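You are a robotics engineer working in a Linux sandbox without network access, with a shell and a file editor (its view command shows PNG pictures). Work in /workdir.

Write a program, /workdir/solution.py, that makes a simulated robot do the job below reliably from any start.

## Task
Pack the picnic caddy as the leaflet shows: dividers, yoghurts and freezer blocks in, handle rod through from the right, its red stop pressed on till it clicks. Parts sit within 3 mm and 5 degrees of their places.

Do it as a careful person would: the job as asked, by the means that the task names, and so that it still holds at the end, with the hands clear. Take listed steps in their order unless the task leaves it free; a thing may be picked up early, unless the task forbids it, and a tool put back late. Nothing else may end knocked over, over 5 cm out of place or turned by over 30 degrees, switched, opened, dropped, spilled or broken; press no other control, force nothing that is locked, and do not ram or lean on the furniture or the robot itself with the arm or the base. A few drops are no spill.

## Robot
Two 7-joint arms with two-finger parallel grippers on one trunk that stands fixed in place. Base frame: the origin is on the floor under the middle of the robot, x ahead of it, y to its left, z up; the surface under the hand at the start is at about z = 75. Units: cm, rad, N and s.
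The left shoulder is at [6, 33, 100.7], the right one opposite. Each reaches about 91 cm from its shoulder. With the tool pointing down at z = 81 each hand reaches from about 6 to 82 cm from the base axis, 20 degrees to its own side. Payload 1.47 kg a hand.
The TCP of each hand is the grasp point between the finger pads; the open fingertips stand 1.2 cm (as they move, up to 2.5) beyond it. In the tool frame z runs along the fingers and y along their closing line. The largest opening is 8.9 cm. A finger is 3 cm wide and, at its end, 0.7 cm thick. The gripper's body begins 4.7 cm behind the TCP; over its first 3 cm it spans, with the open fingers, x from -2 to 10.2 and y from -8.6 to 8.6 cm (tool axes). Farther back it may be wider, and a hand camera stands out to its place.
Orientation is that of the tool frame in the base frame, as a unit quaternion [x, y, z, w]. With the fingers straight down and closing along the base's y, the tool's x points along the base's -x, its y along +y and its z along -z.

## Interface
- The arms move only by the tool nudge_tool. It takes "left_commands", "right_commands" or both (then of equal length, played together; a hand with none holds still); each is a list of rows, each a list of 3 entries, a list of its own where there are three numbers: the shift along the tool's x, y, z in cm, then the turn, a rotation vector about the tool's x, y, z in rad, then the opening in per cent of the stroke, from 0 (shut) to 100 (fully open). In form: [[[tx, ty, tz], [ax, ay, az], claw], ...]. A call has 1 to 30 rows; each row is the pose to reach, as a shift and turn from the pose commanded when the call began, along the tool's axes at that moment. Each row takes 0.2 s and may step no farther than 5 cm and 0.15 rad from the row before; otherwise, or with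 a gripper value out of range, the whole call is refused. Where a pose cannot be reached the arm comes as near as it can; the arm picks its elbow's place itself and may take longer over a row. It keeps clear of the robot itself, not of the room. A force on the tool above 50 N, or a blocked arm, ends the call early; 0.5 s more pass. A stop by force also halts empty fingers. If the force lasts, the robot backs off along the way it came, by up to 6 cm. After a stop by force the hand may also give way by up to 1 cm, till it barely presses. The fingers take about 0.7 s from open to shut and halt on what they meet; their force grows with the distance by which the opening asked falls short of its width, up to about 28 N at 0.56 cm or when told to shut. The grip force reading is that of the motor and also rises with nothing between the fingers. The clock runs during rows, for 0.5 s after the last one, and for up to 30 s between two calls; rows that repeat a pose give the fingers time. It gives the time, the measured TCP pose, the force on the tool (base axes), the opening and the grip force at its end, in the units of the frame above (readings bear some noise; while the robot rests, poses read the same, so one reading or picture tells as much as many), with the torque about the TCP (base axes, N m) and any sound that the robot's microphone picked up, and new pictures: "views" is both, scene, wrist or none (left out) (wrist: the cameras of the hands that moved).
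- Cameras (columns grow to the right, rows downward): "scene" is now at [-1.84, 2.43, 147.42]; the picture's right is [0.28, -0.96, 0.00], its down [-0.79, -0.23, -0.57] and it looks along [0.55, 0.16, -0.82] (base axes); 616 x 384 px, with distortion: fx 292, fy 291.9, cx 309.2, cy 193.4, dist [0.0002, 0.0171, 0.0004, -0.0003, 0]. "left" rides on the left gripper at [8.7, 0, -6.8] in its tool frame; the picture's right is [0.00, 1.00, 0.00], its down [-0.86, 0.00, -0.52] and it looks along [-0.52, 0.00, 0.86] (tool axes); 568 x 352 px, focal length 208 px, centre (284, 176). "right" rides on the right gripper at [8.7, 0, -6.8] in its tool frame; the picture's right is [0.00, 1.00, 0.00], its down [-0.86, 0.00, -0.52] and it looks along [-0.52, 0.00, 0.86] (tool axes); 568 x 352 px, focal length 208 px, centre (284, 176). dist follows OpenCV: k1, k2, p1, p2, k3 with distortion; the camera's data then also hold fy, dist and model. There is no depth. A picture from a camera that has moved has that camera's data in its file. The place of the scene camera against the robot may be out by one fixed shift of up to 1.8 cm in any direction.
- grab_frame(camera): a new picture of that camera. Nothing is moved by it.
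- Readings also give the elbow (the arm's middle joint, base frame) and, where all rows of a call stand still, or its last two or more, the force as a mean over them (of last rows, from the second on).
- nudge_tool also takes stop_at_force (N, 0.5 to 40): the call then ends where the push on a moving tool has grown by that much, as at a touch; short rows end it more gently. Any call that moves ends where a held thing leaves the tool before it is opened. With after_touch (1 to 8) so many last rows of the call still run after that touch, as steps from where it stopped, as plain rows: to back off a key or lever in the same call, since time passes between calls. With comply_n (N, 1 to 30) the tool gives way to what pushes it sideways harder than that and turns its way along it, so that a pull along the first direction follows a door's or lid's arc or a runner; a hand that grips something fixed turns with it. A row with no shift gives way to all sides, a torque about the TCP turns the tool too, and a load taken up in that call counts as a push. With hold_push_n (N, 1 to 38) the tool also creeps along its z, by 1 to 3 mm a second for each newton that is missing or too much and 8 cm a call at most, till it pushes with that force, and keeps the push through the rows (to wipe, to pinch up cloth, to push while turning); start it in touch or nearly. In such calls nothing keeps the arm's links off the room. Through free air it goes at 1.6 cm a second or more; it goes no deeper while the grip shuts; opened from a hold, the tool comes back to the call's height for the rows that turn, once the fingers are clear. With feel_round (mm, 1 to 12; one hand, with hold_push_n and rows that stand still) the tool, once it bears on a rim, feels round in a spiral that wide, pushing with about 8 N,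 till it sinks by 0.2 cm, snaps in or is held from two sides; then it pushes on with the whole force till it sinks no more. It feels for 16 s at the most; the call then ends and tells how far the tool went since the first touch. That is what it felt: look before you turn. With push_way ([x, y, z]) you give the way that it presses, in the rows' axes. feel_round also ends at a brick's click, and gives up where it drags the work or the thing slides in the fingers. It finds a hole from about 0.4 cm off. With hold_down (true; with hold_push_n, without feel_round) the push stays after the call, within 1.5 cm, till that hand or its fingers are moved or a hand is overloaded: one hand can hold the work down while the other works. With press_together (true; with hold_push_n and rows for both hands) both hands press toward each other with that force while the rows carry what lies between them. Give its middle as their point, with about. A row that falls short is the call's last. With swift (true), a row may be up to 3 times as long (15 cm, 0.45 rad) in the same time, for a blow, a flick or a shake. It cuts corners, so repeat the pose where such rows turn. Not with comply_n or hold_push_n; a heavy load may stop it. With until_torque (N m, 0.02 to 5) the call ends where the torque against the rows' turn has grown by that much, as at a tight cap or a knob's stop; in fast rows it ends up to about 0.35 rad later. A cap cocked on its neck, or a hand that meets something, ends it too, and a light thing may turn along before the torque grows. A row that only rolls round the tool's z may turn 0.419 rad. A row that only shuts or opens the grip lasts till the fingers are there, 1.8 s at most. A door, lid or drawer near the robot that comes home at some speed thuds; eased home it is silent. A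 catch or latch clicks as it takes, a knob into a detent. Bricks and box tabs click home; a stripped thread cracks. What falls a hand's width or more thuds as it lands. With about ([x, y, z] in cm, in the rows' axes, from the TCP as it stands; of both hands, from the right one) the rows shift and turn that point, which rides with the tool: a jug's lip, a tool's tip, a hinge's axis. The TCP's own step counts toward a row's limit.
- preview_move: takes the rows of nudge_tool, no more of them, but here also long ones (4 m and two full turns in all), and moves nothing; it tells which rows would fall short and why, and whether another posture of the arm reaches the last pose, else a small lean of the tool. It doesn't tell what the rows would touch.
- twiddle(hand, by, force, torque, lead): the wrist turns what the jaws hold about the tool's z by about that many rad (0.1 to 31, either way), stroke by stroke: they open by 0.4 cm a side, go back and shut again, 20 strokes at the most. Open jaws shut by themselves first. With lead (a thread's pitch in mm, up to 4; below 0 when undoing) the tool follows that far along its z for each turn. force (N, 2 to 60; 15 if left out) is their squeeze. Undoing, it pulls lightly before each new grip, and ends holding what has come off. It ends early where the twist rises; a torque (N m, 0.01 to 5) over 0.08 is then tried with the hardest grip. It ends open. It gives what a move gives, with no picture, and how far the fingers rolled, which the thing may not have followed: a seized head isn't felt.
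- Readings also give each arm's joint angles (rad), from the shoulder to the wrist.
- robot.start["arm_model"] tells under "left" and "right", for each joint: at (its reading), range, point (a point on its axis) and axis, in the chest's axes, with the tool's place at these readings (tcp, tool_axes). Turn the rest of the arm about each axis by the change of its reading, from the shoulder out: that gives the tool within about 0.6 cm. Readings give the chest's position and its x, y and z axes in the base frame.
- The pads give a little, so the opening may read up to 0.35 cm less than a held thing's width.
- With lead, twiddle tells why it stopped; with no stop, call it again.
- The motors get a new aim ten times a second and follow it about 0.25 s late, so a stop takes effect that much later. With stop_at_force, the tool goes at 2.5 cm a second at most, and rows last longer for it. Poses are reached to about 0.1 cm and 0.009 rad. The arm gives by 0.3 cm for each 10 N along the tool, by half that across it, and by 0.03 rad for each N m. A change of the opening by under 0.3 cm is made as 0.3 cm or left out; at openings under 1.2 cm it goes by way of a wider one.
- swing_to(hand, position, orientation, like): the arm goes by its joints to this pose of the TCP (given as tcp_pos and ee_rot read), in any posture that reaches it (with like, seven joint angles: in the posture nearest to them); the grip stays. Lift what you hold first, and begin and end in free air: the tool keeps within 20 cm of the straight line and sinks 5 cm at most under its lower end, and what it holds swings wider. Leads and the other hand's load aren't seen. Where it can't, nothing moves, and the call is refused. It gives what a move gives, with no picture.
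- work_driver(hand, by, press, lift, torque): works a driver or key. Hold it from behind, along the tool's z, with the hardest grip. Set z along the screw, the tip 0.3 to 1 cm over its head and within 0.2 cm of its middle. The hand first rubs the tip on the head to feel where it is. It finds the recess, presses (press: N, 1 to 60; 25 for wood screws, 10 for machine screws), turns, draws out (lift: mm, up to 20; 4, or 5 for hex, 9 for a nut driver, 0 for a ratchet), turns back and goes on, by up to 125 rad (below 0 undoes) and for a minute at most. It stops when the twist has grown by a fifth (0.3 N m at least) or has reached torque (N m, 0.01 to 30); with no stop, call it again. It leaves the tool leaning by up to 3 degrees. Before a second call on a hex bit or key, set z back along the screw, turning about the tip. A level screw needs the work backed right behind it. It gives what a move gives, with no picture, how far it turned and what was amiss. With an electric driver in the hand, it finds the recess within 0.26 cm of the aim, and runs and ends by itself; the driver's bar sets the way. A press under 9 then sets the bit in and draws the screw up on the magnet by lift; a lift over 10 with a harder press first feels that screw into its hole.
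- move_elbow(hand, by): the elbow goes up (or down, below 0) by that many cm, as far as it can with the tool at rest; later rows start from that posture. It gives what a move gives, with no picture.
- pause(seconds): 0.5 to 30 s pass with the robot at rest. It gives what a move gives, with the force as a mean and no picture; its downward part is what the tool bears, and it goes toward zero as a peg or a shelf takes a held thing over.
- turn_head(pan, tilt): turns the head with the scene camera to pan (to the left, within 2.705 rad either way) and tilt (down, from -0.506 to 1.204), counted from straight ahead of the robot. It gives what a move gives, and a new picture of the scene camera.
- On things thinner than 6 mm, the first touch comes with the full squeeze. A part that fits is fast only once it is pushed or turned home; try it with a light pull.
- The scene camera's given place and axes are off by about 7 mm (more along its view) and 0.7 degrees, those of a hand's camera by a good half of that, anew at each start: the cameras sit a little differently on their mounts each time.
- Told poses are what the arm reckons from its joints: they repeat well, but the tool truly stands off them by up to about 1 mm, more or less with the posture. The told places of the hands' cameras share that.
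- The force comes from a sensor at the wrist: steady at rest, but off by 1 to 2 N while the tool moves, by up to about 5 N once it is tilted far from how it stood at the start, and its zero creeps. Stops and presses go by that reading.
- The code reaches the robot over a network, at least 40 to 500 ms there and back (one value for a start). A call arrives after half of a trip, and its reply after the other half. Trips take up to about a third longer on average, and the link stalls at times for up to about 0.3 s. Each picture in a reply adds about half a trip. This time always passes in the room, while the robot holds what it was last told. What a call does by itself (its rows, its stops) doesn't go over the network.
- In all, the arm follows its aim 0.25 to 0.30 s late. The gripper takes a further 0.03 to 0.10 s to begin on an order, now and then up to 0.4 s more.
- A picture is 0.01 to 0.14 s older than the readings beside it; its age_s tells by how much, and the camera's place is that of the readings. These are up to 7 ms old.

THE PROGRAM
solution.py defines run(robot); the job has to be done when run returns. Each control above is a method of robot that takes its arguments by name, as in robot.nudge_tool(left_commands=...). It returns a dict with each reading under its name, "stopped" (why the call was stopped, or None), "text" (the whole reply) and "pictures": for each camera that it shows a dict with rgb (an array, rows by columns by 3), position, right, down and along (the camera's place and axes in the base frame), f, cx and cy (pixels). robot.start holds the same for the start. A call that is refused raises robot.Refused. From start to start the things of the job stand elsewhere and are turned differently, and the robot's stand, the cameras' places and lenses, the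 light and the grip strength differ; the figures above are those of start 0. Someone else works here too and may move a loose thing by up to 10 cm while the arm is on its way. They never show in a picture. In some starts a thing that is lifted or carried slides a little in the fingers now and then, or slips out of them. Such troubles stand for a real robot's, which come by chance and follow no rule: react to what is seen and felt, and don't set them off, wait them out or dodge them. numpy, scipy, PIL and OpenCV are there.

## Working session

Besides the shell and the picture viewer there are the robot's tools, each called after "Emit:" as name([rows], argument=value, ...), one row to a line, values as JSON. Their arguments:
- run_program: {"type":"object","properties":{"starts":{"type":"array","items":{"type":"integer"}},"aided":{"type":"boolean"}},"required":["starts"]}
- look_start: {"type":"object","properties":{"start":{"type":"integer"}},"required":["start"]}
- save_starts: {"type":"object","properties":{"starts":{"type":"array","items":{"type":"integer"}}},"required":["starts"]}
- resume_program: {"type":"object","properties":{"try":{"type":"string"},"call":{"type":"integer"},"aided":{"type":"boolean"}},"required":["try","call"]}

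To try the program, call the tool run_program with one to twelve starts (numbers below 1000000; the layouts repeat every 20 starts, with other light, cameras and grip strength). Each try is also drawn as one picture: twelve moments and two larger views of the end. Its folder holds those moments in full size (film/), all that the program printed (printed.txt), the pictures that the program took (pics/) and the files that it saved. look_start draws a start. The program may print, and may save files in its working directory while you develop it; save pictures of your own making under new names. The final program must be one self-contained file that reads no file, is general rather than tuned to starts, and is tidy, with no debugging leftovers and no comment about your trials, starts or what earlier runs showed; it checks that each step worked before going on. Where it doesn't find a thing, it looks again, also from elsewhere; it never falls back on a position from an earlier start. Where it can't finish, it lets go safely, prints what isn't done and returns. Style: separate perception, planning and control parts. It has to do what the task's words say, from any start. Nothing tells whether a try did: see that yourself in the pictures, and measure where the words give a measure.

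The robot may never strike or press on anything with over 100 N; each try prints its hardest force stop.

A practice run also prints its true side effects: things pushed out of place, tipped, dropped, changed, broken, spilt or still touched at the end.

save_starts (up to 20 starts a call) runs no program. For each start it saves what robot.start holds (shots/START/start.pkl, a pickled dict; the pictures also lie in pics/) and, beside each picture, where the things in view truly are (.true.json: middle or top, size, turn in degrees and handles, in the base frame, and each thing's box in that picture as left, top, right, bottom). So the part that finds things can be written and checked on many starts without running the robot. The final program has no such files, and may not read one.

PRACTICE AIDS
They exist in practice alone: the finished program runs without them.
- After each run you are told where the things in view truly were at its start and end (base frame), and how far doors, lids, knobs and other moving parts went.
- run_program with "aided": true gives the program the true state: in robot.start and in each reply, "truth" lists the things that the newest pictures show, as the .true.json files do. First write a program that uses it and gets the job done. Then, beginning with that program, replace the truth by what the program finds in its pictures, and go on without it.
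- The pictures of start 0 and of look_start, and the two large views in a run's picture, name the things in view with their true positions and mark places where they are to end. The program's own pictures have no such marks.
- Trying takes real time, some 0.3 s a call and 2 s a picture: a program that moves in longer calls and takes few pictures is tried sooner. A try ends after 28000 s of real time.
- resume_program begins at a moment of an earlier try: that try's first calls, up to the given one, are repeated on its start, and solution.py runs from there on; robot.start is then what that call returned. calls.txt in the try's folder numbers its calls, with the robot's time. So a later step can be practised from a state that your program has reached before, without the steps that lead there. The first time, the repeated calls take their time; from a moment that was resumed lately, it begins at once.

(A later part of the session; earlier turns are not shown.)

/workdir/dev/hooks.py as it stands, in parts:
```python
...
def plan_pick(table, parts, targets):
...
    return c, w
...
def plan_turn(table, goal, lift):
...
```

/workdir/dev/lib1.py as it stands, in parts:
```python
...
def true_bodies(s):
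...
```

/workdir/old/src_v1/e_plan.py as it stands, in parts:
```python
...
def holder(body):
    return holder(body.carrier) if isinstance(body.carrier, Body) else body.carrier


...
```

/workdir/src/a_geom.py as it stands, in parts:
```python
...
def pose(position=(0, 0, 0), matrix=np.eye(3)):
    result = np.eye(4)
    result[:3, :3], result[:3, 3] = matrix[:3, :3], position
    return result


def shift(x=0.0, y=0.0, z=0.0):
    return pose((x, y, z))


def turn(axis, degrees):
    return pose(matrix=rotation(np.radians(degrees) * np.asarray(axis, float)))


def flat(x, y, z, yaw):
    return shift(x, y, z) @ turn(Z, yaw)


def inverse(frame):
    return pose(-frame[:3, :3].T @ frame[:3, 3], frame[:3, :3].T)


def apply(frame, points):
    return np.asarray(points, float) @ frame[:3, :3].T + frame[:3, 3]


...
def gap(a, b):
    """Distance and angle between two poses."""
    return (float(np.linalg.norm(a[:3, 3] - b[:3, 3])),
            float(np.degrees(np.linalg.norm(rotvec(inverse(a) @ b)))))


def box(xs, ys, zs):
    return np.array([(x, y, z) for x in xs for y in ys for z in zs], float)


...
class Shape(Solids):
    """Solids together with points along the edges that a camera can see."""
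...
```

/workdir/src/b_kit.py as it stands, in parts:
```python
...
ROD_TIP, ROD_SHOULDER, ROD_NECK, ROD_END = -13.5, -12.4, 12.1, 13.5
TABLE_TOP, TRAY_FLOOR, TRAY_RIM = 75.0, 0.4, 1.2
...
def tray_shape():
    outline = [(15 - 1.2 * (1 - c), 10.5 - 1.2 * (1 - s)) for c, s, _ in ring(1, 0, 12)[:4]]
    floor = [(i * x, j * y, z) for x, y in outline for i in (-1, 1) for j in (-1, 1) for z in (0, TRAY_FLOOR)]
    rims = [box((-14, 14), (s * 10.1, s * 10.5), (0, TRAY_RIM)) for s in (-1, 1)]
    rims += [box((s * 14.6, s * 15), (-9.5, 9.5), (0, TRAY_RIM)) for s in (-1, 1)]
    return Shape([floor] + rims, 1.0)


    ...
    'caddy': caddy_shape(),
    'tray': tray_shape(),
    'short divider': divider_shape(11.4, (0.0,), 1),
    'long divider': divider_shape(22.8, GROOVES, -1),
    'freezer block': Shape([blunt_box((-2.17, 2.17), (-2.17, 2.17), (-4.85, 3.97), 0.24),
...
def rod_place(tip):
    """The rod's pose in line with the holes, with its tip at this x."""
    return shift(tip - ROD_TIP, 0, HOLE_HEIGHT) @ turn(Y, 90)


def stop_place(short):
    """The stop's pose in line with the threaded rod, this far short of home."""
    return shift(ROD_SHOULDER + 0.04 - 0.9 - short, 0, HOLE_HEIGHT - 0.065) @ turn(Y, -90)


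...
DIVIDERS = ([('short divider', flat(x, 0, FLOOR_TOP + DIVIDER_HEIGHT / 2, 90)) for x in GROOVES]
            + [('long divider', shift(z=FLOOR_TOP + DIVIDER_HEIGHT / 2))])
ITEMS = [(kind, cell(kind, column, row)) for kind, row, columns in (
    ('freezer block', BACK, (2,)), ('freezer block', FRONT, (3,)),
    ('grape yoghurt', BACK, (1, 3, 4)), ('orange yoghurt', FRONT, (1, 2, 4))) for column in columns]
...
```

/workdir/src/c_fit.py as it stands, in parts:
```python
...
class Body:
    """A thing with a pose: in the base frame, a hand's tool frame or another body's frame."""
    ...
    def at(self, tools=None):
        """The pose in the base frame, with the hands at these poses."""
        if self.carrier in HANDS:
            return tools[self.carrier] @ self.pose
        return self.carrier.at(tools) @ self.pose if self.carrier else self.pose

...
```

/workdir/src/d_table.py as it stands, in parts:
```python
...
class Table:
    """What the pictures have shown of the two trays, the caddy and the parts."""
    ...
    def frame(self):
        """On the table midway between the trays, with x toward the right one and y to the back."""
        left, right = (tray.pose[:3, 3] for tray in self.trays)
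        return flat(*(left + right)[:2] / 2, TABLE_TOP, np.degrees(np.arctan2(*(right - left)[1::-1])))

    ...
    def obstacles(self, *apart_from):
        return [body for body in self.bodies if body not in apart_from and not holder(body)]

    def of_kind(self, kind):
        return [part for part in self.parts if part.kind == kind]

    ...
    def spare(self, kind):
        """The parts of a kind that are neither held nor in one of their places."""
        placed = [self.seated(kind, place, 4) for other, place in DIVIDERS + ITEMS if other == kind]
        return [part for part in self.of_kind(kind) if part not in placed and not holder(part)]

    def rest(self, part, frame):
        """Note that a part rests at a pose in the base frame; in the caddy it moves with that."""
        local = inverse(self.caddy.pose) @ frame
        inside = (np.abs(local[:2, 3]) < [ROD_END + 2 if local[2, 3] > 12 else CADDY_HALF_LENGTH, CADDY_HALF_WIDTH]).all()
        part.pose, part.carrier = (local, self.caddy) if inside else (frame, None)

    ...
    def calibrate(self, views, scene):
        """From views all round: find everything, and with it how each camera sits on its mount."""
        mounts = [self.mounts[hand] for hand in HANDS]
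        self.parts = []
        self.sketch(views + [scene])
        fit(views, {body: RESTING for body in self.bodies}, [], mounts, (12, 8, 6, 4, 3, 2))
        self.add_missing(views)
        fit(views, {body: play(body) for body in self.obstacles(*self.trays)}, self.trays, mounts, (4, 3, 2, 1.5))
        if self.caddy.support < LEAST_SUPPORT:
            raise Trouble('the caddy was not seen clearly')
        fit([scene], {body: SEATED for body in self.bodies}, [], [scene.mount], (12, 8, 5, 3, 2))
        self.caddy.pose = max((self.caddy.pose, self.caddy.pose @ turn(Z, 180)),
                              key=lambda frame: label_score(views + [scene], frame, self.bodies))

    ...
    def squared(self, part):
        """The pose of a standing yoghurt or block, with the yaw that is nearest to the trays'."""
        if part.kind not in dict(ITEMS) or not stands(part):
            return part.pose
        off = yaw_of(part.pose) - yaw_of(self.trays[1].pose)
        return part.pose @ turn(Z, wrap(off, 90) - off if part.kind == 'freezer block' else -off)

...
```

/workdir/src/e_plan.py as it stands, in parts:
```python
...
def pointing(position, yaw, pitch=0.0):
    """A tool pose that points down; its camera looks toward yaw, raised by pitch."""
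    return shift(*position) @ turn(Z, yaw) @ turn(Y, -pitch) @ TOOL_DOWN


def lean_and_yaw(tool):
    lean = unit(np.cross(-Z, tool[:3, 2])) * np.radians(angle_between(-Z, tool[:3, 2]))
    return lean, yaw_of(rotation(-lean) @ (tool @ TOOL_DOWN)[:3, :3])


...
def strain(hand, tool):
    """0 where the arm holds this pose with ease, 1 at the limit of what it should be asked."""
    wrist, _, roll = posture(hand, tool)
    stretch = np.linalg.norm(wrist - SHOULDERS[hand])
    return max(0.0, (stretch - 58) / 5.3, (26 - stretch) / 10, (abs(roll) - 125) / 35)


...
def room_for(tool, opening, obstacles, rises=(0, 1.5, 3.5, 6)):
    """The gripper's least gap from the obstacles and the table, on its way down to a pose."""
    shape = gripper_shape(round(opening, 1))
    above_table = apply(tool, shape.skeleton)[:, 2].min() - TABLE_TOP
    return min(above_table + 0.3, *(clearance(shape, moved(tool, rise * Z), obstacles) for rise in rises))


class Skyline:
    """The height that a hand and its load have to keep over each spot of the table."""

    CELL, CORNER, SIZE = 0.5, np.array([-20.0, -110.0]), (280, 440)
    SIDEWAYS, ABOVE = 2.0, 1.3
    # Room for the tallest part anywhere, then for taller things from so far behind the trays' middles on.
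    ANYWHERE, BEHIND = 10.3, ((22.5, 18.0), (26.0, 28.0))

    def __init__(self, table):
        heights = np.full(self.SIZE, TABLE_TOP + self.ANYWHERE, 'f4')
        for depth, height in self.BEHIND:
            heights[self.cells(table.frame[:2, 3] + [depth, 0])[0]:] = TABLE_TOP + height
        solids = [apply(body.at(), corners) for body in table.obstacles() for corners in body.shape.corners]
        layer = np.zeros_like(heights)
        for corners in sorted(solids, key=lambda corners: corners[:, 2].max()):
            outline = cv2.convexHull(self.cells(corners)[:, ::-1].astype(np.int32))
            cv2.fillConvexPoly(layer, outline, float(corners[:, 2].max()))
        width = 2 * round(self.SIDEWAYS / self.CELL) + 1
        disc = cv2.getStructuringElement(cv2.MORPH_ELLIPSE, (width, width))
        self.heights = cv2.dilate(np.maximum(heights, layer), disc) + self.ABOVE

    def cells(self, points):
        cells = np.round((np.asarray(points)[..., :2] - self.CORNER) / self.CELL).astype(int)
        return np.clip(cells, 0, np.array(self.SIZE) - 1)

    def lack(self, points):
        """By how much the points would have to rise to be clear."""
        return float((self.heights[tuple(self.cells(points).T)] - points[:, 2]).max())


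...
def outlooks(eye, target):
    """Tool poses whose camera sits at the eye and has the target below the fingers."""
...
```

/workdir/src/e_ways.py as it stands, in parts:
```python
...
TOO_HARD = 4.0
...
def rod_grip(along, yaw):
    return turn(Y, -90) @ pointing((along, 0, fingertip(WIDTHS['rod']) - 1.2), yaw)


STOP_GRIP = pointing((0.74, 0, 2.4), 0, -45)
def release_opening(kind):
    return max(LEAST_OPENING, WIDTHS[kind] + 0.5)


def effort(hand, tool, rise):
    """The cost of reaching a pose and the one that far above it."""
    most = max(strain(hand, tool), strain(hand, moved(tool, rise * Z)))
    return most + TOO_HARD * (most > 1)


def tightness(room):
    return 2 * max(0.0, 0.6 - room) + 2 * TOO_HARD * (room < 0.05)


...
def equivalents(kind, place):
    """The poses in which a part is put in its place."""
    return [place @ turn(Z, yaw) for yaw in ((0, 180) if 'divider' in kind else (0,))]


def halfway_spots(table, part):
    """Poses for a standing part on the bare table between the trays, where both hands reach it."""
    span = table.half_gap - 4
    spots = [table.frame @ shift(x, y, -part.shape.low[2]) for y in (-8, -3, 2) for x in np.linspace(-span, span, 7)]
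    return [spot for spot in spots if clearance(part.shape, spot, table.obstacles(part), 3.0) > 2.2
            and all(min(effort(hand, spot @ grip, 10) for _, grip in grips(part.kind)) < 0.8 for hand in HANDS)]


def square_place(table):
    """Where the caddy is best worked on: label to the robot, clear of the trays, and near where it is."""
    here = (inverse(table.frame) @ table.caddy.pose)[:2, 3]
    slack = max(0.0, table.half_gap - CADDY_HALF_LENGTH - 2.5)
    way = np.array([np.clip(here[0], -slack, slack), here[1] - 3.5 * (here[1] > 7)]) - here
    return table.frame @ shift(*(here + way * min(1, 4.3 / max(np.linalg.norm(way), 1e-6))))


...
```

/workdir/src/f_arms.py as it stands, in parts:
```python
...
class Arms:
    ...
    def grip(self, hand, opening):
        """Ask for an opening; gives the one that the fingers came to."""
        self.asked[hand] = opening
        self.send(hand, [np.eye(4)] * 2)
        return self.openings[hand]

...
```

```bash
        if np.linalg.norm(self.tools[hand][:3, 3] - spot) > 3:
            self.fly(hand, pointing(spot, bearing(hand, spot) + SIDES[hand] * 120), make_way)

    def watch(self, hand, eye, target):
        """Bring a hand's camera to an eye point and aim it at a target, both in the caddy's frame."""
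        options = outlooks(*apply(self.table.caddy.pose, [eye, target]))
        tool = min(options, key=lambda option: option[0] + strain(hand, option[1]))[1]
        if gap(self.tools[hand], tool)[0] > 1.5:
            self.fly(hand, tool)

    def circle(self, hand, first, last):
        """Four views in four directions, from over a line of spots."""
        stations = list(zip((50, 140, 230, 310), (12, 0, 12, 0), np.linspace(first, last, 4)))
        views = []
        for roll, pitch, (x, y, _) in stations[::1 if self.state[f'{hand}_joint angles'][6] < 0 else -1]:
            spot = (max(x, 42), y, TABLE_TOP + 24)
            tool = within_reach(hand, pointing(spot, bearing(hand, spot) + SIDES[hand] * roll, pitch))
            self.fly(hand, self.above(hand, tool))
            views += self.look(hand)
        return views

    def check_hold(self, hand):
        part = self.table.held_by(hand)
        if part and not self.holds(hand):
            raise Trouble(f'the {part.kind} slipped out of the {hand} hand')

    def close_on(self, way):
        """With the hand open over a part: go down round it and grip it."""
        hand, part, grip, opening = way
        goal, width = part.at(self.tools) @ grip, WIDTHS[part.kind]
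        self.go(hand, moved(goal, 2.5 * Z))
        if self.feel(hand, goal, 7, 0.4):
            raise Trouble(f'the fingers met something on their way to the {part.kind}')
        if not width - 0.35 < self.grip(hand, width - 0.33 if 'yoghurt' in part.kind else 0) < width + 0.3 or not self.holds(hand):
            self.grip(hand, opening)
            raise Trouble(f'the {part.kind} is not between the fingers')
        frame = inverse(self.tools[hand]) @ part.at(self.tools)
        part.pose, part.carrier = moved(frame, -(frame @ grip)[1, 3] * Y), hand

    def pick(self, way, lift=2.5):
        hand, part, grip, opening = way
        self.grip(hand, opening)
        self.fly(hand, moved(part.at() @ grip, 3.5 * Z))
        self.table.track(self.look(hand), part)
        self.close_on(way)
        self.go(hand, moved(self.tools[hand], lift * Z), 0.8)
        self.check_hold(hand)

    def take_over(self, part, hand, grip):
        """Take a part that the other hand holds; that one lets go and rises."""
        giver, opening = part.carrier, WIDTHS[part.kind] + 1.9
        self.grip(hand, opening)
        self.fly(hand, moved(part.at(self.tools) @ grip, 3.0 * Z))
        self.table.track(self.look(*HANDS), part)
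        self.close_on(Way(hand, part, grip, opening))
        self.grip(giver, opening)
        self.go(giver, moved(self.tools[giver], 4 * Z))

    def let_go(self, part, opening=None, away=3.5 * Z):
        hand = part.carrier
        self.table.rest(part, part.at(self.tools))
        self.grip(hand, opening or release_opening(part.kind))
        self.go(hand, moved(self.tools[hand], away), 1.0)

    def holding(self, part, place):
        """The tool pose that has a held part at a pose in the caddy's frame."""
        return self.table.caddy.pose @ place @ inverse(part.pose)

    def located(self, part):
        return inverse(self.table.caddy.pose) @ part.at(self.tools)

    def align(self, part, place, across, tolerance, tries):
        """Bring a held part to a pose in the caddy's frame by eye, minding two of the caddy's axes."""
        corners = box(*zip(part.shape.low, part.shape.high))
        for _ in range(tries):
            self.table.track(self.look(*HANDS), self.table.caddy, part)
            place = pose(place[:3, 3], self.spun(part, place))
            error = np.abs(apply(self.located(part), corners) - apply(place, corners))
            if error[:, across].max() < tolerance and error.max() < 0.3:
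                return
            self.go(part.carrier, self.holding(part, place), 1.0)

    def spun(self, part, place):
        return place

    def set_down(self, part, frame):
        """Lower a held part onto whatever bears it at a pose in the base frame."""
        hand, goal = part.carrier, frame @ inverse(part.pose)
        self.go(hand, moved(goal, (self.tools[hand][2, 3] - goal[2, 3]) * Z), 1.0)
        early = self.tools[hand][2, 3] > goal[2, 3] + 1.3 and self.feel(hand, moved(goal, 1.0 * Z), 5, 0.5)
        if not early:
            self.feel(hand, moved(goal, -1.0 * Z), 4, 0.12)
        if self.tools[hand][2, 3] - goal[2, 3] > 2.0:
            raise Trouble(f'the {part.kind} met something on its way down')
        part.pose = inverse(self.tools[hand]) @ frame
EOF
cat > src/h_job.py <<'EOF'


# ======================================================================================
# The job
# ======================================================================================

ATTEMPTS = 6
LEVEL, ACROSS_THE_ROD = [0, 1], [1, 2]
GOOD_FIT = 0.65


class Job:
    """The leaflet's steps. Each can be taken up again from whatever state the table is in."""

    def __init__(self, robot):
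        self.table = Table()
        self.pilot = Pilot(robot, self.table)

    def steps(self):
        return ([('find the kit', self.survey), ('turn the label to the front', self.square_caddy)]
                + [(f'put in the {kind}', partial(self.put_divider, kind, place)) for kind, place in DIVIDERS]
                + [(f'put in the {kind}', partial(self.put_item, kind, place)) for kind, place in ITEMS]
                + [('check the packing', self.inspect), ('thread the rod', self.put_rod),
                   ('press the stop on', self.put_stop)])

    def do(self):
        """Take the steps in order; gives the names of those that aren't done."""
        steps = self.steps()
        while steps and self.attempt(*steps[0]):
            steps.pop(0)
        self.finish()
        return [name for name, _ in steps]

    def attempt(self, name, step):
        for count in range(ATTEMPTS):
            try:
                if count:
                    self.recover()
                step()
                return True
            except (Trouble, self.pilot.robot.Refused) as trouble:
                print(f'{name}: {trouble}')
        return False

    def survey(self):
        pilot, table = self.pilot, self.table
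        views = pilot.look('scene', *HANDS)
        for view in views:
            balance_white(view)
        table.sketch(views)
        views = []
        for hand, tray, shares in (('right', 1, (0.0, 0.3)), ('left', 0, (0.15, 0.65))):
            spot = table.trays[tray].pose[:3, 3]
            views += pilot.circle(hand, *(spot + share * (table.caddy.pose[:3, 3] - spot) for share in shares))
            pilot.park(hand)
        table.calibrate(views, *pilot.look('scene'))

    def recover(self):
        """After trouble: see what the hands still hold, raise them, and find whatever has moved."""
        pilot, table = self.pilot, self.table
        if not table.parts:
            return
        for hand in HANDS:
            part = table.held_by(hand)
            if part and not pilot.holds(hand):
                table.forget(part, pilot.tools)
        for hand in HANDS:
            pilot.go(hand, pilot.above(hand, pilot.tools[hand]))
        table.review(pilot.look('scene', *HANDS))
        self.search()

    def search(self):
        """Look for missing parts: first where they were last seen, then all over the table."""
        pilot, table = self.pilot, self.table
        free = [hand for hand in HANDS if not table.held_by(hand)]
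        for spot in table.clues + [body.pose[:3, 3] for body in (table.caddy, *table.trays)]:
            if table.missing():
                hand = min(free, key=lambda hand: np.linalg.norm(spot - SHOULDERS[hand]))
                views = pilot.circle(hand, spot, spot)
                table.review(views)
                table.add_missing(views)
                table.add_missing(views, fallen=True)
        table.clues = []

    def square_caddy(self):
        pilot, table, caddy = self.pilot, self.table, self.table.caddy
        goal = square_place(table)
        distance, angle = gap(caddy.pose, goal)
        if angle < 6 and distance < 2:
            return
        cost, way, poses = plan_turn(table, goal, 2.8)
        if cost > TOO_HARD:
            raise Trouble('no hand can turn the caddy')
        pilot.park(OTHER[way.hand])
        pilot.pick(way, 2.8)
        pilot.travel(way.hand, thinned([pilot.tools[way.hand]] + [frame @ way.grip for frame in poses], 2.0))
        pilot.set_down(caddy, goal)
        caddy.pose, caddy.carrier = goal, None
        pilot.grip(way.hand, way.opening)
        pilot.go(way.hand, pilot.above(way.hand, pilot.tools[way.hand]))
        table.track(pilot.look(way.hand, 'scene'), caddy)

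    def spare(self, kind):
        """The parts of a kind to choose from: one that has strayed from the trays goes first."""
        if not self.table.spare(kind):
            self.search()
        parts = self.table.spare(kind)
        if not parts:
            raise Trouble(f'no {kind} was found')
        return [part for part in parts if floor_under(part.at(), self.table.trays) == TABLE_TOP] or parts

    def fetch(self, kind, place):
        """Get a part into a hand that reaches its place; gives the part, and its pose in that place."""
        pilot, table = self.pilot, self.table
        places = equivalents(kind, place)
        part = next((part for part in table.of_kind(kind) if holder(part)), None)
        if not part:
            targets = [table.caddy.pose @ place for place in places]
            cost, way = plan_pick(table, self.spare(kind), targets)
            if cost > TOO_HARD and 'divider' not in kind:
                cost, way = plan_pick(table, [self.bring_halfway(kind)], targets)
            if cost > 2 * TOO_HARD:
                raise Trouble(f'there is no way to take the {kind} to its place')
            if 'divider' not in kind:
                pilot.park(OTHER[way.hand])
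            pilot.pick(way)
            part = way.part
        return part, min(places, key=lambda place: delivery_effort(table, part.carrier, pilot.holding(part, place)))

    def bring_halfway(self, kind):
        """Set a part down where the other hand can take it on."""
        pilot, table = self.pilot, self.table
        parts = self.spare(kind)
        spots = halfway_spots(table, parts[0])
        if not spots:
            raise Trouble(f'there is no room to hand the {kind} over')
        hand, part, _, _ = way = plan_pick(table, parts, spots)[1]
        pilot.park(OTHER[hand])
        pilot.pick(way)
        spot = min(spots, key=lambda spot: effort(hand, spot @ way.grip, 10)
                   + tightness(room_for(spot @ way.grip, way.opening, table.obstacles())))
        pilot.fly(hand, pilot.above(hand, spot @ inverse(part.pose)))
        pilot.set_down(part, spot)
        pilot.let_go(part)
        return part

    def put_divider(self, kind, place):
        pilot, table = self.pilot, self.table
        if table.seated(kind, place, 1):
            return
        part, place = self.fetch(kind, place)
        hand, hover = part.carrier, shift(z=WALL_TOP - FLOOR_TOP + 0.35) @ place
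        pilot.fly(hand, pilot.above(hand, pilot.holding(part, place @ turn(Z, 18 * (kind == 'long divider')))))
        x = place[0, 3] + 2.0 * SIDES[hand] * (kind == 'long divider')
        pilot.watch(OTHER[hand], (x + 19 * SIDES[hand], -19, 25), (x, 0, 6))
        table.track(pilot.look(*HANDS), table.caddy, part)
        # The long divider only just fits between the gables: it goes down askew and is turned square below.
        near = shift(z=0.9) @ hover @ turn(Z, 18 * (kind == 'long divider'))
        if pilot.feel(hand, pilot.holding(part, near), 6, 0.5):
            raise Trouble('it met something over the caddy')
        if kind == 'long divider':
            pilot.align(part, near, LEVEL, 0.15, 1)
            pilot.feel(hand, pilot.holding(part, hover), 6, 0.5)
        for _ in range(4):
            pilot.align(part, hover, LEVEL, 0.07, 4)
            floor = pilot.holding(part, place)[2, 3]
            below = moved(pilot.tools[hand], (floor - 0.4 - pilot.tools[hand][2, 3]) * Z)
            pilot.feel(hand, below, 5, 0.17)
            if 0.3 < pilot.tools[hand][2, 3] - floor < 2.0:
                pilot.feel(hand, below, 12, 0.12)
            if pilot.tools[hand][2, 3] - floor < 0.3:
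                break
            pilot.go(hand, moved(pilot.tools[hand], (pilot.holding(part, hover) - pilot.tools[hand])[2, 3] * Z), 0.5)
        else:
            raise Trouble('it does not go into its grooves')
        pilot.let_go(part)
        part.pose = place
        table.track(pilot.look(*HANDS), table.caddy, part)
        if not table.seated(kind, place, 1):
            raise Trouble('it does not sit in its place')

    def put_item(self, kind, place):
        pilot, table = self.pilot, self.table
        if not table.seated(kind, place, 4):
            part, place = self.fetch(kind, place)
            hand, before = part.carrier, part.pose
            pilot.fly(hand, pilot.above(hand, pilot.holding(part, place)))
            table.track(pilot.look(hand), table.caddy, part)
            ends = [part.shape.low * Z, part.shape.high * Z]
            if np.abs(apply(before, ends) - apply(part.pose, ends)).max() < 0.25:
                part.pose = before
            self.stand_in(part, place)
        for _ in range(3):
            if table.seated(kind, place, GOOD_FIT):
                return
            part = table.seated(kind, place, 4)
            if not part:
                raise Trouble('it does not stand in its compartment')
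            way = plan_pick(table, [part], [table.caddy.pose @ place])[1]
            pilot.pick(way, 0.6)
            self.stand_in(part, place)
        if not table.seated(kind, place, 1):
            raise Trouble('it does not stand in the middle of its compartment')

    def stand_in(self, part, place):
        pilot, hand = self.pilot, part.carrier
        pilot.set_down(part, self.table.caddy.pose @ place)
        pilot.let_go(part)
        self.table.track(pilot.look(hand), part)

    def inspect(self):
        """Look at the packed caddy from all sides, and put right whatever is off its place."""
        pilot, table = self.pilot, self.table
        middle = table.caddy.pose[:3, 3]
        hand = min(HANDS, key=lambda hand: np.linalg.norm(middle - SHOULDERS[hand]))
        pilot.park(OTHER[hand])
        table.review(pilot.circle(hand, middle, middle))
        for kind, place in ITEMS:
            self.put_item(kind, place)

    def put_rod(self):
        pilot, table, caddy = self.pilot, self.table, self.table.caddy
        rod = self.spare('rod')[0]
        pilot.park('right')
        pilot.pick(Way('left', rod, rod_grip(-4.5, 0), WIDTHS['rod'] + 1.7))
        meeting = caddy.pose @ shift(2 + max(0, caddy.pose[1, 3] - 15), -4, 20) @ turn(Y, 90)
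        pilot.fly('left', pilot.above('left', meeting @ inverse(rod.pose)))
        pilot.take_over(rod, 'right', rod_grip(ROD_NECK - 1.8, 180))
        pilot.fly('right', pilot.holding(rod, rod_place(CADDY_HALF_LENGTH + 3)))
        pilot.watch('left', (11, -18, 28), (15, 0, 13))
        self.thread(rod, CADDY_HALF_LENGTH, CADDY_HALF_LENGTH - 3)
        pilot.align(rod, rod_place(CADDY_HALF_LENGTH - 3), ACROSS_THE_ROD, 0.15, 1)
        pilot.fly('left', pointing(apply(caddy.pose, (-8, -3, 23)), yaw_of(caddy.pose)))
        pilot.feel('right', pilot.holding(rod, rod_place(-9)), 9, 0.5)
        pilot.take_over(rod, 'left', rod_grip(ROD_TIP + 4.5, 0))
        pilot.watch('right', (12, -21, 24), (-5, 0, 12))
        self.thread(rod, -GABLE_INSIDE, ROD_HOME[0, 3] + ROD_TIP - 0.5)
        pilot.let_go(rod, WIDTHS['rod'] + 1.5)
        table.track(pilot.look(*HANDS), caddy, rod)
        if not table.seated('rod', ROD_HOME, 1.3):
            raise Trouble('it is not all the way in')

    def thread(self, rod, face, end):
        """Bring the rod's tip through the hole in a gable's face, toward an end; both are given by their x."""
        pilot, hand = self.pilot, rod.carrier
        for _ in range(4):
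            pilot.align(rod, rod_place(face + 0.6), ACROSS_THE_ROD, 0.1, 4)
            pilot.feel(hand, pilot.holding(rod, rod_place(end)), 5, 0.17)
            if (pilot.located(rod) @ shift(z=ROD_TIP))[0, 3] < end + 0.9:
                return
            pilot.go(hand, pilot.holding(rod, rod_place(face + 0.6)), 0.5)
        raise Trouble('its tip does not go through the hole')

    def put_stop(self):
        pilot, table, caddy = self.pilot, self.table, self.table.caddy
        stop = self.spare('stop')[0]
        stop.pose = flat(*stop.pose[:3, 3], yaw_of(table.frame) + 190)
        pilot.pick(Way('left', stop, STOP_GRIP, WIDTHS['stop'] + 1.7))
        pilot.fly('left', pilot.holding(stop, stop_place(4)))
        pilot.align(stop, stop_place(2.5), ACROSS_THE_ROD, 0.1, 2)
        self.bear_on('right', ROD_END)
        pilot.clicked = False
        for _ in range(4):
            pilot.align(stop, stop_place(1.5), ACROSS_THE_ROD, 0.06, 3)
            pilot.feel('left', pilot.holding(stop, stop_place(-0.3)), 6, 0.12)
            if pilot.located(stop)[0, 3] > STOP_HOME[0, 3] - 0.45:
                break
            pilot.go('left', pilot.holding(stop, stop_place(1.5)), 0.5)
        else:
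            raise Trouble('it does not go onto the rod')
        pilot.let_go(stop, WIDTHS['stop'] + 1.5, -4 * caddy.pose[:3, 0] + 2 * Z)
        stop_end = stop.pose[0, 3] - 0.9
        self.bear_on('left', -stop_end)
        self.press()

    def bear_on(self, hand, distance):
        """Set the side of the shut fingers against the end of the handle that is this far from the middle."""
        pilot, side = self.pilot, -SIDES[hand]
        touch = self.table.caddy.pose @ pointing((side * (distance + PAD_HALF_WIDTH), 0, HOLE_HEIGHT + 1.0), 90 + 90 * side)
        pilot.grip(hand, 0)
        pilot.fly(hand, touch @ shift(1.3))
        if not pilot.feel(hand, touch @ shift(-0.6), 2.5, 0.1):
            raise Trouble(f'the {hand} hand does not meet the end of the handle')

    def press(self):
        """Press stop and rod together between the hands till the stop clicks."""
        pilot, way = self.pilot, 0.0
        while not pilot.clicked and way < 3.5 and max(np.linalg.norm(pilot.force(hand)) for hand in HANDS) < 41:
            if pilot.advance_both(0.15):
                way = 0.0
                break
            way += 0.15
        pilot.advance_both(-way - 1.2)
        if not pilot.clicked:
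            raise Trouble('it did not click')

    def finish(self):
        for hand in HANDS:
            self.pilot.park(hand)


def run(robot):
    undone = Job(robot).do()
    print('Not done: ' + '; '.join(undone) if undone else 'The caddy is packed.')
EOF
cat > dev/hooks.py <<'EOF'


# ---- development hooks ----
import pickle, time, traceback, json
np.set_printoptions(precision=2, suppress=True, linewidth=200)
KINDS = {'picnic caddy': 'caddy', 'short divider': 'short divider', 'long divider': 'long divider', 'freezer block': 'freezer block',
         'grape yoghurt': 'grape yoghurt', 'orange yoghurt': 'orange yoghurt', 'handle rod': 'rod', 'red end stop': 'stop'}
_print = print
def note(*a):
    with open('notes.txt', 'a') as f: _print(SPY.n, round(SPY.clock), *a, file=f)
def print(*a):
    note('PRINT', *a); _print(f'[{SPY.n}]', *[str(x)[:260] for x in a])
class Spy:
    def __init__(s, robot): s.r = robot; s.start = robot.start; s.Refused = robot.Refused; s.n = 0; s.truth = robot.start.get('truth'); s.clock = 0
    def __getattr__(s, name):
        def call(**kw):
            s.n += 1
            r = getattr(s.r, name)(**kw)
            if r.get('truth'): s.truth = r['truth']
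            s.clock = r.get('clock', s.clock)
            if 'left_elbow' in r:
                with open('log.txt', 'a') as f: _print(s.n, name, r['clock'], {k: v for k, v in kw.items() if 'commands' not in k}, *[(h[0].upper(), len(kw.get(h + '_commands', [])), r[h + '_tcp_pos'], r[h + '_elbow'], r[h + '_joint angles'][6], r[h + '_opening'], r[h + '_wrist_force']) for h in HANDS if h + '_commands' in kw or kw.get('hand') == h], 'STOP' if r['stopped'] else '', file=f)
            for ln in r.get('text', '').splitlines():
                if not ln.startswith(('clock', 'left_', 'right_', 'chest', 'head', 'left joints', 'right joints')) and 'as much as was asked' not in ln and name not in ('grab_frame', 'move_elbow'): note('   !', name, ln[:300], '| heard:', r.get('heard'))
            return r
        return call
SPY = None
_view = Pilot.view
def view(self, camera, pictures):
    v = _view(self, camera, pictures); v.n = SPY.n; v.truth = SPY.truth
    d = dict(cam=camera, rgb=cv2.imencode('.png', v.rgb)[1], told=v.told, focal=v.focal, centre=v.centre, tools=v.tools, openings=v.openings, truth=SPY.truth, error=v.mount.error, gains=v.mount.gains,
             bodies=[(b.kind, b.at(v.tools), holder(b)) for b in self.table.bodies], clock=SPY.clock)
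    pickle.dump(d, open('v%04d.pkl' % v.n, 'wb'))
    return v
Pilot.view = view
_fit = fit
def fit(views, free, *a, **k):
    tr = _fit(views, free, *a, **k)
    for v in views: v.traces = [(t.place()[1], t.linearise()[0], t.strength) for t in tr if t.view is v]
    return tr
def overlay(views):
    for v in views:
        s = 2
        im = cv2.resize(v.rgb[..., ::-1], None, fx=s, fy=s, interpolation=cv2.INTER_CUBIC).copy()
        for t in getattr(v, 'traces', []):
            for p, e, st in zip(*t):
                c = (0, 0, 0) if st < .15 else (0, 255, 0) if abs(e) < .5 else (0, 255, 255) if abs(e) < 1 else (0, 0, 255)
                cv2.circle(im, tuple(np.round(((p + .5) * s - .5) * 8).astype(int)), 6, c, -1, cv2.LINE_AA, 3)
        cv2.imwrite('o%04d.jpg' % v.n, im if v.name == 'scene' else im[::-1, ::-1], [1, 85])
def true_error(b, views):
    T = [t for v in views for t in v.truth or [] if any(n in t['name'] and k == b.kind for n, k in KINDS.items())]
    if not T: return ''
    p = b.at(views[-1].tools)[:3, 3] + 7.85 * Z * (b.kind == 'caddy')
    t = min(T, key=lambda t: np.linalg.norm(p - t['centre']))
    return f"err{(p - t['centre']).round(2)} tilt {t['tilt']}"
_confirm = Table.confirm
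def confirm(self, views, *bodies):
    before = [b.pose for b in bodies]
    out = _confirm(self, views, *bodies); overlay(views)
    note('  see', '+'.join(v.name[0] for v in views), *[f"| {b.kind}{'@' + b.carrier[0] if b.carrier in HANDS else ''} s{b.support:.2f}{'' if b.shown else '?'} d{gap(p, b.pose)[0]:.2f}/{gap(p, b.pose)[1]:.1f} {true_error(b, views)}" for p, b in zip(before, bodies)])
    return out
Table.confirm = confirm
def wrap_method(cls, name, after=None, before=None):
    f = getattr(cls, name)
    def g(self, *a, **k):
        if before: before(self, *a, **k)
        r = f(self, *a, **k)
        if after: after(self, r, *a, **k)
        return r
    setattr(cls, name, g)
wrap_method(Job, 'attempt', before=lambda s, name, step: note('STEP', name))
wrap_method(Job, 'recover', before=lambda s: note('RECOVER'))
wrap_method(Table, 'calibrate', after=lambda s, r, views, scene: (overlay(views + [scene]), note('calibrated', s.missing(), 'caddy', s.caddy.pose[:2, 3], round(yaw_of(s.caddy.pose)), *[f'| {b.kind[:6]} {true_error(b, [scene])}' for b in s.bodies[2:]])))
wrap_method(Table, 'forget', before=lambda s, p, tools: note('FORGET', p.kind, p.at(tools)[:3, 3]))
wrap_method(Table, 'rest', after=lambda s, r, p, f: note('  rest', p.kind, 'in caddy' if p.carrier else '', p.pose[:3, 3], p.pose[:3, 2], round(p.support, 2)) if s.caddy.support and SPY.n > 40 else 0)
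wrap_method(Pilot, 'close_on', after=lambda s, r, w: note('  grip', w.hand, w.part.kind, 'asked', round(s.asked[w.hand], 2), 'got', s.openings[w.hand], s.state[w.hand + '_grip_force']))
wrap_method(Pilot, 'feel', after=lambda s, r, hand, goal, force, step=0: note('  feel', hand, force, r, 'short', (s.tools[hand] - goal)[:3, 3], s.force(hand)))
wrap_method(Pilot, 'advance_both', after=lambda s, r, way: note('  both', round(way, 2), s.force('left'), s.force('right'), s.tools['left'][:3, 3], s.tools['right'][:3, 3], s.clicked))
_plan_pick = plan_pick
def plan_pick(table, parts, targets):
    t0 = time.time(); c, w = _plan_pick(table, parts, targets)
    note('  plan', parts[0].kind, round(c, 2), w.hand, w.part.at()[:3, 3], 'yaw', round(lean_and_yaw(w.part.at() @ w.grip)[1]), 'open', round(w.opening, 2), f'{time.time() - t0:.1f}s')
    return c, w
_plan_turn = plan_turn
def plan_turn(table, goal, lift):
    r = _plan_turn(table, goal, lift); note('  turn', round(r[0], 2), r[1].hand, r[1].grip[:3, 3], 'to', goal[:2, 3]); return r
_run = run
def run(robot):
    global SPY
    SPY = Spy(robot)
    try: _run(SPY)
    except Exception: _print(traceback.format_exc()[-1500:])
    _print('calls', SPY.n, 'clock', round(SPY.clock))
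EOF
python dev/build.py hooks.py
cat > dev/p1.py <<'EOF'
exec(open('/workdir/dev/lib1.py').read())
for s in map(int, sys.argv[1:]):
    T=Table(); B=true_bodies(s); T.trays=B[:2]; T.caddy=[b for b in B if b.kind=='caddy'][0]; T.parts=[b for b in B[2:] if b.kind!='caddy']
    for p in T.parts: p.pose=T.squared(p)
    t0=time.time(); goal=square_place(T); d,a=gap(goal,T.caddy.pose); out=f'{s} d{d:.1f} a{a:.0f}'
    if a>6 or d>2:
        c,w,poses=plan_turn(T,goal,2.8); out+=f' turn {c:.2f} {w.hand[0]}'; T.caddy.pose=goal
    out+=f' {T.caddy.pose[:2,3].round(0)}:'
    for kind,place in DIVIDERS+ITEMS:
        tg=[T.caddy.pose@p for p in equivalents(kind,place)]
        c,w=plan_pick(T,T.spare(kind),tg)
        if c>TOO_HARD:
            sp=halfway_spots(T,T.spare(kind)[0])
            if not sp: out+=' NOSPOT'
            else:
                c1,w=plan_pick(T,T.spare(kind),sp); spot=min(sp,key=lambda spot: effort(w.hand, spot @ w.grip, 10)+tightness(room_for(spot @ w.grip, w.opening, T.obstacles(w.part))))
                out+=f' ({c:.1f}:{w.hand[0]}{c1:.1f})'; T.rest(w.part,spot); c,w=plan_pick(T,[w.part],tg)
        out+=f' {w.hand[0]}{c:.1f}'; T.rest(w.part,tg[0])
    print(out,f'{time.time()-t0:.0f}s')
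EOF
(python dev/p1.py $(seq 0 9) & python dev/p1.py $(seq 10 19); wait) | sort -n
```

```text
1845 lines
0 d0.0 a139 turn 0.39 l [46. 18.]: l0.7 l0.1 l0.7 l0.0 l0.3 r0.0 l0.0 l0.7 r0.0 l1.5 l0.7 r1.5 4s
1 d3.5 a5 turn 0.01 l [43. 20.]: l0.7 l0.1 l0.7 l-0.0 l0.0 r0.0 l0.0 l0.7 r0.0 l1.6 l0.7 r1.5 4s
2 d3.5 a2 turn 0.00 l [57. 10.]: l0.7 l0.1 l0.7 l0.0 (5.6:r0.0) l0.0 r0.2 (5.0:r0.0) l0.0 (5.6:r0.0) l0.5 r0.5 l1.5 r1.6 r1.6 6s
3 d3.5 a11 turn 0.03 l [49. 18.]: l0.7 l0.1 l0.7 l0.0 l0.8 r0.3 l0.0 l0.7 r0.3 l1.5 l0.7 r1.5 4s
4 d2.8 a81 turn 0.22 l [59. 20.]: l0.7 l0.1 l0.7 l0.0 (5.4:r0.0) l0.0 (5.4:r0.0) l0.0 l0.0 l1.2 (5.6:r0.0) l0.0 l1.6 l0.7 l2.0 5s
5 d3.5 a5 turn 0.01 l [46.  0.]: l0.7 l0.1 l0.8 l0.0 r0.2 r0.3 r0.0 r0.5 r0.0 l1.5 r1.2 r1.9 4s
6 d3.5 a4 turn 0.01 l [52.  1.]: l0.7 l0.1 l0.7 l0.0 r0.1 r0.0 r0.7 r0.5 r0.0 r1.6 r0.8 r1.6 4s
7 d3.5 a5 turn 0.01 l [56. 11.]: l0.7 l0.1 l0.7 l-0.0 (5.6:r0.0) l0.0 r0.2 l0.2 (5.6:r0.0) l0.5 r0.4 l1.5 l0.7 r1.5 4s
8 d0.0 a124 turn 0.34 l [45. 11.]: l0.7 l0.1 l0.7 l0.0 r0.4 r0.4 l0.0 r0.5 r0.0 l1.5 l0.7 r1.7 4s
9 d3.5 a4 turn 0.01 l [50. 20.]: l0.7 l0.1 l0.7 l-0.0 l0.3 r0.6 l0.0 l0.7 l0.3 l1.6 l0.7 r1.5 4s
10 d0.0 a132 turn 0.37 l [50.  0.]: l0.7 l0.1 l0.7 l0.0 r0.1 r0.0 r0.2 r0.5 r0.0 r1.6 r0.9 r1.6 4s
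11 d3.5 a9 turn 0.03 l [48. 27.]: l0.7 l0.1 l0.7 l0.0 l0.1 (5.1:r0.0) l0.0 l0.0 l0.7 l0.1 l1.6 l0.7 l1.6 4s
12 d3.5 a12 turn 0.03 l [52.  8.]: l0.7 l0.1 l0.7 l0.0 r0.7 r0.0 l0.1 r0.7 r0.0 l1.5 r0.9 r1.6 4s
13 d3.5 a6 turn 0.02 l [50.  5.]: l0.7 l0.1 l0.7 l-0.0 r0.2 r0.0 l0.2 r0.5 r0.0 l1.5 r0.9 r1.5 4s
14 d0.0 a0 [40.  7.]: l0.8 l0.4 l1.2 l0.0 r0.2 r0.9 l0.0 r0.5 r0.0 l1.5 l0.7 l2.1 4s
15 d0.0 a3 [59. 11.]: l0.7 l0.1 l0.7 l0.0 (6.0:r0.0) l0.0 r0.6 l1.0 (6.0:r0.0) l0.6 r0.8 l1.5 l1.4 r1.6 4s
16 d3.5 a175 turn 0.61 l [37. 15.]: l0.7 l0.2 l0.9 l0.0 r0.2 l0.4 l0.0 r0.5 r0.0 l1.6 l0.7 l1.6 5s
17 d3.5 a12 turn 0.03 l [45.  6.]: l0.7 l0.1 l0.8 l0.0 r0.2 r0.4 l0.0 r0.5 r0.0 l1.5 l0.7 r1.7 4s
18 d3.5 a21 turn 0.06 l [52. 15.]: l0.7 l0.1 l0.7 l0.0 (5.5:r0.0) l0.0 r0.2 l0.0 l1.0 r0.3 l1.5 l0.7 r1.5 4s
19 d0.0 a18 turn 0.05 l [50.  5.]: l0.7 l0.1 l0.7 l0.0 r0.2 r0.0 l0.5 r0.5 r0.0 l1.5 r0.9 r1.6 4s
```

```bash
cd /workdir && python - <<'EOF'
def sub(f, a, b, n=1):
    s=open(f).read(); assert s.count(a)>=1, (f,a); open(f,'w').write(s.replace(a,b) if n==0 else s.replace(a,b,n))
sub('src/b_kit.py','''    'tray': tray_shape(),
''','''    'tray': tray_shape(),
    'backdrop': Shape([box((-80, 80), (22.0, 26), (0, 18)), box((-80, 80), (25.5, 45), (0, 28))], 20),
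''')
sub('src/d_table.py','''        return [body for body in self.bodies if body not in apart_from and not holder(body)]
''','''        """The resting bodies, and the room kept for the leaflet and whatever else stands at the back."""
        return [body for body in self.bodies if body not in apart_from and not holder(body)] + [Body('backdrop', self.frame)]
''')
sub('src/d_table.py','''for body in self.obstacles(*self.trays)}''','''for body in [self.caddy, *self.parts]}''')
sub('src/e_plan.py','''    SIDEWAYS, ABOVE = 2.0, 1.3
    # Room for the tallest part anywhere, then for taller things from so far behind the trays' middles on.
    ANYWHERE, BEHIND = 10.3, ((22.5, 18.0), (26.0, 28.0))

    def __init__(self, table):
        heights = np.full(self.SIZE, TABLE_TOP + self.ANYWHERE, 'f4')
        for depth, height in self.BEHIND:
            heights[self.cells(table.frame[:2, 3] + [depth, 0])[0]:] = TABLE_TOP + height
        solids = [apply(body.at(), corners) for body in table.obstacles() for corners in body.shape.corners]
        layer = np.zeros_like(heights)
        for corners in sorted(solids, key=lambda corners: corners[:, 2].max()):
            outline = cv2.convexHull(self.cells(corners)[:, ::-1].astype(np.int32))
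            cv2.fillConvexPoly(layer, outline, float(corners[:, 2].max()))
        width = 2 * round(self.SIDEWAYS / self.CELL) + 1
        disc = cv2.getStructuringElement(cv2.MORPH_ELLIPSE, (width, width))
        self.heights = cv2.dilate(np.maximum(heights, layer), disc) + self.ABOVE
''','''    SIDEWAYS, ABOVE = 2.0, 1.3
    LEAST = TABLE_TOP + 10.3  # a yoghurt may have been put anywhere

    def __init__(self, table):
        solids = [apply(body.at(), corners) for body in table.obstacles() for corners in body.shape.corners]
        heights = np.zeros(self.SIZE, 'f4')
        for corners in sorted(solids, key=lambda corners: corners[:, 2].max()):
            outline = cv2.convexHull(self.cells(corners)[:, ::-1].astype(np.int32))
            cv2.fillConvexPoly(heights, outline, float(corners[:, 2].max()))
        width = 2 * round(self.SIDEWAYS / self.CELL) + 1
        disc = cv2.getStructuringElement(cv2.MORPH_ELLIPSE, (width, width))
        self.heights = np.maximum(cv2.dilate(heights, disc), self.LEAST) + self.ABOVE
''')
EOF
cat > dev/p2.py <<'EOF'
exec(open('/workdir/dev/lib1.py').read())
for s in map(int, sys.argv[1:]):
    T=Table(); B=true_bodies(s); T.trays=B[:2]; T.caddy=[b for b in B if b.kind=='caddy'][0]; T.parts=[b for b in B[2:] if b.kind!='caddy']
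    for p in T.parts: p.pose=T.squared(p)
    t0=time.time(); goal=square_place(T); d,a=gap(goal,T.caddy.pose); out=f'{s} a{a:.0f}'
    if a>6:
        c,w,poses=plan_turn(T,goal,2.8); out+=f' T{c:.1f}{w.hand[0]}'; T.caddy.pose=goal
    out+=f' {T.caddy.pose[:2,3].round(0)} {(inverse(T.frame)@T.caddy.pose)[:2,3].round(0)}:'
    for kind,place in DIVIDERS+ITEMS:
        tg=[T.caddy.pose@p for p in equivalents(kind,place)]
        c,w=plan_pick(T,T.spare(kind),tg)
        if c>TOO_HARD:
            sp=halfway_spots(T,T.spare(kind)[0])
            if not sp: out+=' NOSPOT'
            else:
                c1,w=plan_pick(T,T.spare(kind),sp); spot=min(sp,key=lambda spot: effort(w.hand, spot @ w.grip, 10)+tightness(room_for(spot @ w.grip, w.opening, T.obstacles(w.part))))
                out+=f' R'; T.rest(w.part,spot); c,w=plan_pick(T,[w.part],tg)
        if 'orange' in kind: out+=f' {w.hand[0]}{c:.1f}/{room_for(tg[0]@w.grip,release_opening(kind),T.obstacles(w.part)):.2f}/{w.grip[2,3]:.1f}/{lean_and_yaw(w.grip)[1]:.0f}'
        elif c>1: out+=f' {kind[:5]}{c:.1f}'
        T.rest(w.part,tg[0])
    C=T.caddy.pose; meeting = C @ shift(2 + max(0, C[1, 3] - 15), -4, 20) @ turn(Y, 90)
    st=[strain('left',meeting@rod_grip(-4.5,0)),strain('right',meeting@shift(-3)@rod_grip(ROD_NECK-1.8,180)),strain('right',C@rod_place(15)@rod_grip(ROD_NECK-1.8,180)),strain('right',C@rod_place(-9)@rod_grip(ROD_NECK-1.8,180)),
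        strain('left',C@rod_place(-9)@rod_grip(ROD_TIP+4.5,0)),strain('left',C@stop_place(4)@STOP_GRIP),strain('right',C@pointing((15,0,15),180)),strain('left',C@pointing((-15.7,0,15),0)),
        strain('left',T.of_kind('rod')[0].pose@rod_grip(-4.5,0)), strain('left',flat(*T.of_kind('stop')[0].pose[:3,3],100)@STOP_GRIP)]
    st+=[min(c+strain(h,t) for c,t in outlooks(*apply(C,[e,g]))) for h,e,g in (('right',(13,-19,25),(-5.7,0,6)),('right',(25,-19,25),(5.7,0,6)),('left',(11,-18,28),(15,0,13)),('right',(12,-21,24),(-5,0,12)))]
    print(out,np.round(st,1))
EOF
(python dev/p2.py $(seq 0 9) & python dev/p2.py $(seq 10 19); wait) | sort -n
```

```text
0 a139 T0.4l [46. 18.] [1. 6.]: l1.5/0.07/6.2/135 l0.7/0.26/5.6/180 r1.5/0.07/6.2/45 [0.  0.3 0.  0.2 0.  0.  0.2 0.  0.  0.7 0.4 0.8 0.2 0.2]
1 a5 [46. 20.] [-1.  8.]: l1.5/0.07/6.2/135 l0.7/0.26/5.6/180 r1.5/0.07/6.2/45 [0.  0.1 0.  0.1 0.  0.  0.1 0.  0.  0.7 0.6 1.  0.2 0.2]
2 a2 [61. 10.] [-0.  7.]: R R R R l1.5/0.07/6.2/135 l1.7/0.26/5.6/180 r1.8/0.07/6.2/-135 [0.  0.  0.  0.  0.  0.  0.  0.  0.  0.3 0.8 0.2 0.2 0.8]
3 a11 T0.0l [49. 18.] [-1.  5.]: l1.5/0.07/6.2/135 l0.7/0.26/5.6/180 r1.5/0.07/6.2/45 [0.  0.2 0.  0.1 0.  0.  0.1 0.  0.  0.6 0.6 1.  0.2 0.2]
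4 a81 T0.2l [59. 20.] [4. 5.]: R R grape1.2 R l1.6/0.07/6.2/-45 l0.7/0.26/5.6/180 l2.0/0.07/6.2/-135 [0.  0.  0.  0.2 0.  0.  0.2 0.  0.  0.4 0.9 0.7 0.3 0.3]
5 a5 [49.  0.] [ 0. 11.]: l1.5/0.07/6.2/135 r1.2/0.26/5.6/0 r1.9/0.07/6.2/-135 [0.  0.  0.  0.  0.  0.  0.  0.  0.8 0.4 0.9 0.6 0.1 0.4]
6 a4 [56.  1.] [-1. 13.]: short1.3 short1.1 freez1.7 grape2.0 R grape9.8 l1.6/0.07/6.2/135 r0.7/0.26/5.6/180 r1.6/0.07/6.2/-135 [0.1 0.  0.  0.  0.  0.  0.  0.  0.4 0.4 0.4 0.2 0.1 0.5]
7 a5 [60. 11.] [-0. 11.]: R R l1.5/0.07/6.2/135 l0.7/0.26/5.6/180 r1.6/0.07/6.2/45 [0.  0.1 0.  0.  0.  0.  0.  0.  0.  0.4 0.9 0.7 0.3 0.3]
8 a124 T0.3l [45. 11.] [-2.  6.]: l1.5/0.07/6.2/135 l0.7/0.26/5.6/180 r1.7/0.07/6.2/45 [0.  0.2 0.  0.1 0.  0.  0.1 0.  0.4 0.6 0.5 1.1 0.1 0.2]
9 a4 [54. 20.] [-0. 10.]: freez1.0 l1.5/0.07/6.2/135 l0.7/0.26/5.6/180 l1.6/0.07/6.2/-135 [0.  0.  0.  0.  0.  0.  0.  0.  0.  0.6 0.9 0.6 0.2 0.4]
10 a132 T0.4l [50.  0.] [1. 6.]: r1.6/0.07/6.2/-45 r0.9/0.26/5.6/0 r1.6/0.07/6.2/-135 [0.1 0.  0.  0.  0.  0.  0.  0.  0.3 0.4 0.9 0.4 0.  0.8]
11 a9 T0.0l [48. 27.] [-3.  5.]: R l1.6/0.07/6.2/-45 l0.7/0.26/5.6/180 l1.6/0.07/6.2/-135 [0.  0.2 0.  0.3 0.  0.  0.3 0.  0.  0.7 0.4 0.6 0.4 0.2]
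12 a12 T0.0l [52.  8.] [-2.  8.]: l1.5/0.07/6.2/135 r0.9/0.26/5.6/0 r1.6/0.07/6.2/-135 [0.  0.  0.  0.  0.  0.  0.  0.  0.1 0.5 0.9 0.6 0.2 0.3]
13 a6 [53.  5.] [ 0. 10.]: l1.5/0.07/6.2/135 r0.9/0.26/5.6/0 r1.5/0.07/6.2/45 [0.  0.1 0.  0.  0.  0.  0.  0.  0.2 0.5 0.8 0.8 0.2 0.2]
14 a0 [40.  7.] [-0.  7.]: short1.2 l1.5/0.07/6.2/135 l0.7/0.26/5.6/180 l2.1/0.07/6.2/-135 [0.1 0.2 0.  0.1 0.  0.  0.  0.  1.2 0.6 0.5 1.2 0.  0.3]
15 a3 [59. 11.] [1. 5.]: R R l1.5/0.07/6.2/135 l1.4/0.26/5.6/180 r1.6/0.07/6.2/45 [0.  0.  0.  0.  0.  0.  0.  0.  0.  0.3 1.  0.5 0.2 0.5]
16 a175 T0.6l [37. 15.] [-0.  5.]: l1.6/0.07/6.2/135 l0.7/0.26/5.6/180 l1.6/0.07/6.2/-135 [0.  0.5 0.  0.3 0.  0.  0.3 0.  0.7 0.8 0.2 0.6 0.  0. ]
17 a12 T0.0l [45.  6.] [1. 6.]: l1.5/0.07/6.2/135 l0.7/0.26/5.6/180 r1.7/0.07/6.2/45 [0.1 0.  0.  0.  0.  0.  0.  0.  0.8 0.6 0.9 0.7 0.  0.3]
18 a21 T0.1l [52. 15.] [1. 4.]: R l1.5/0.07/6.2/135 l0.7/0.26/5.6/180 r1.5/0.07/6.2/45 [0.  0.2 0.  0.  0.  0.  0.  0.  0.  0.5 0.7 0.9 0.2 0.2]
19 a18 T0.1l [50.  5.] [-0.  7.]: l1.5/0.07/6.2/135 r0.9/0.26/5.6/0 r1.6/0.07/6.2/-135 [0.  0.  0.  0.  0.  0.  0.  0.  0.2 0.5 1.  0.5 0.1 0.4]
```

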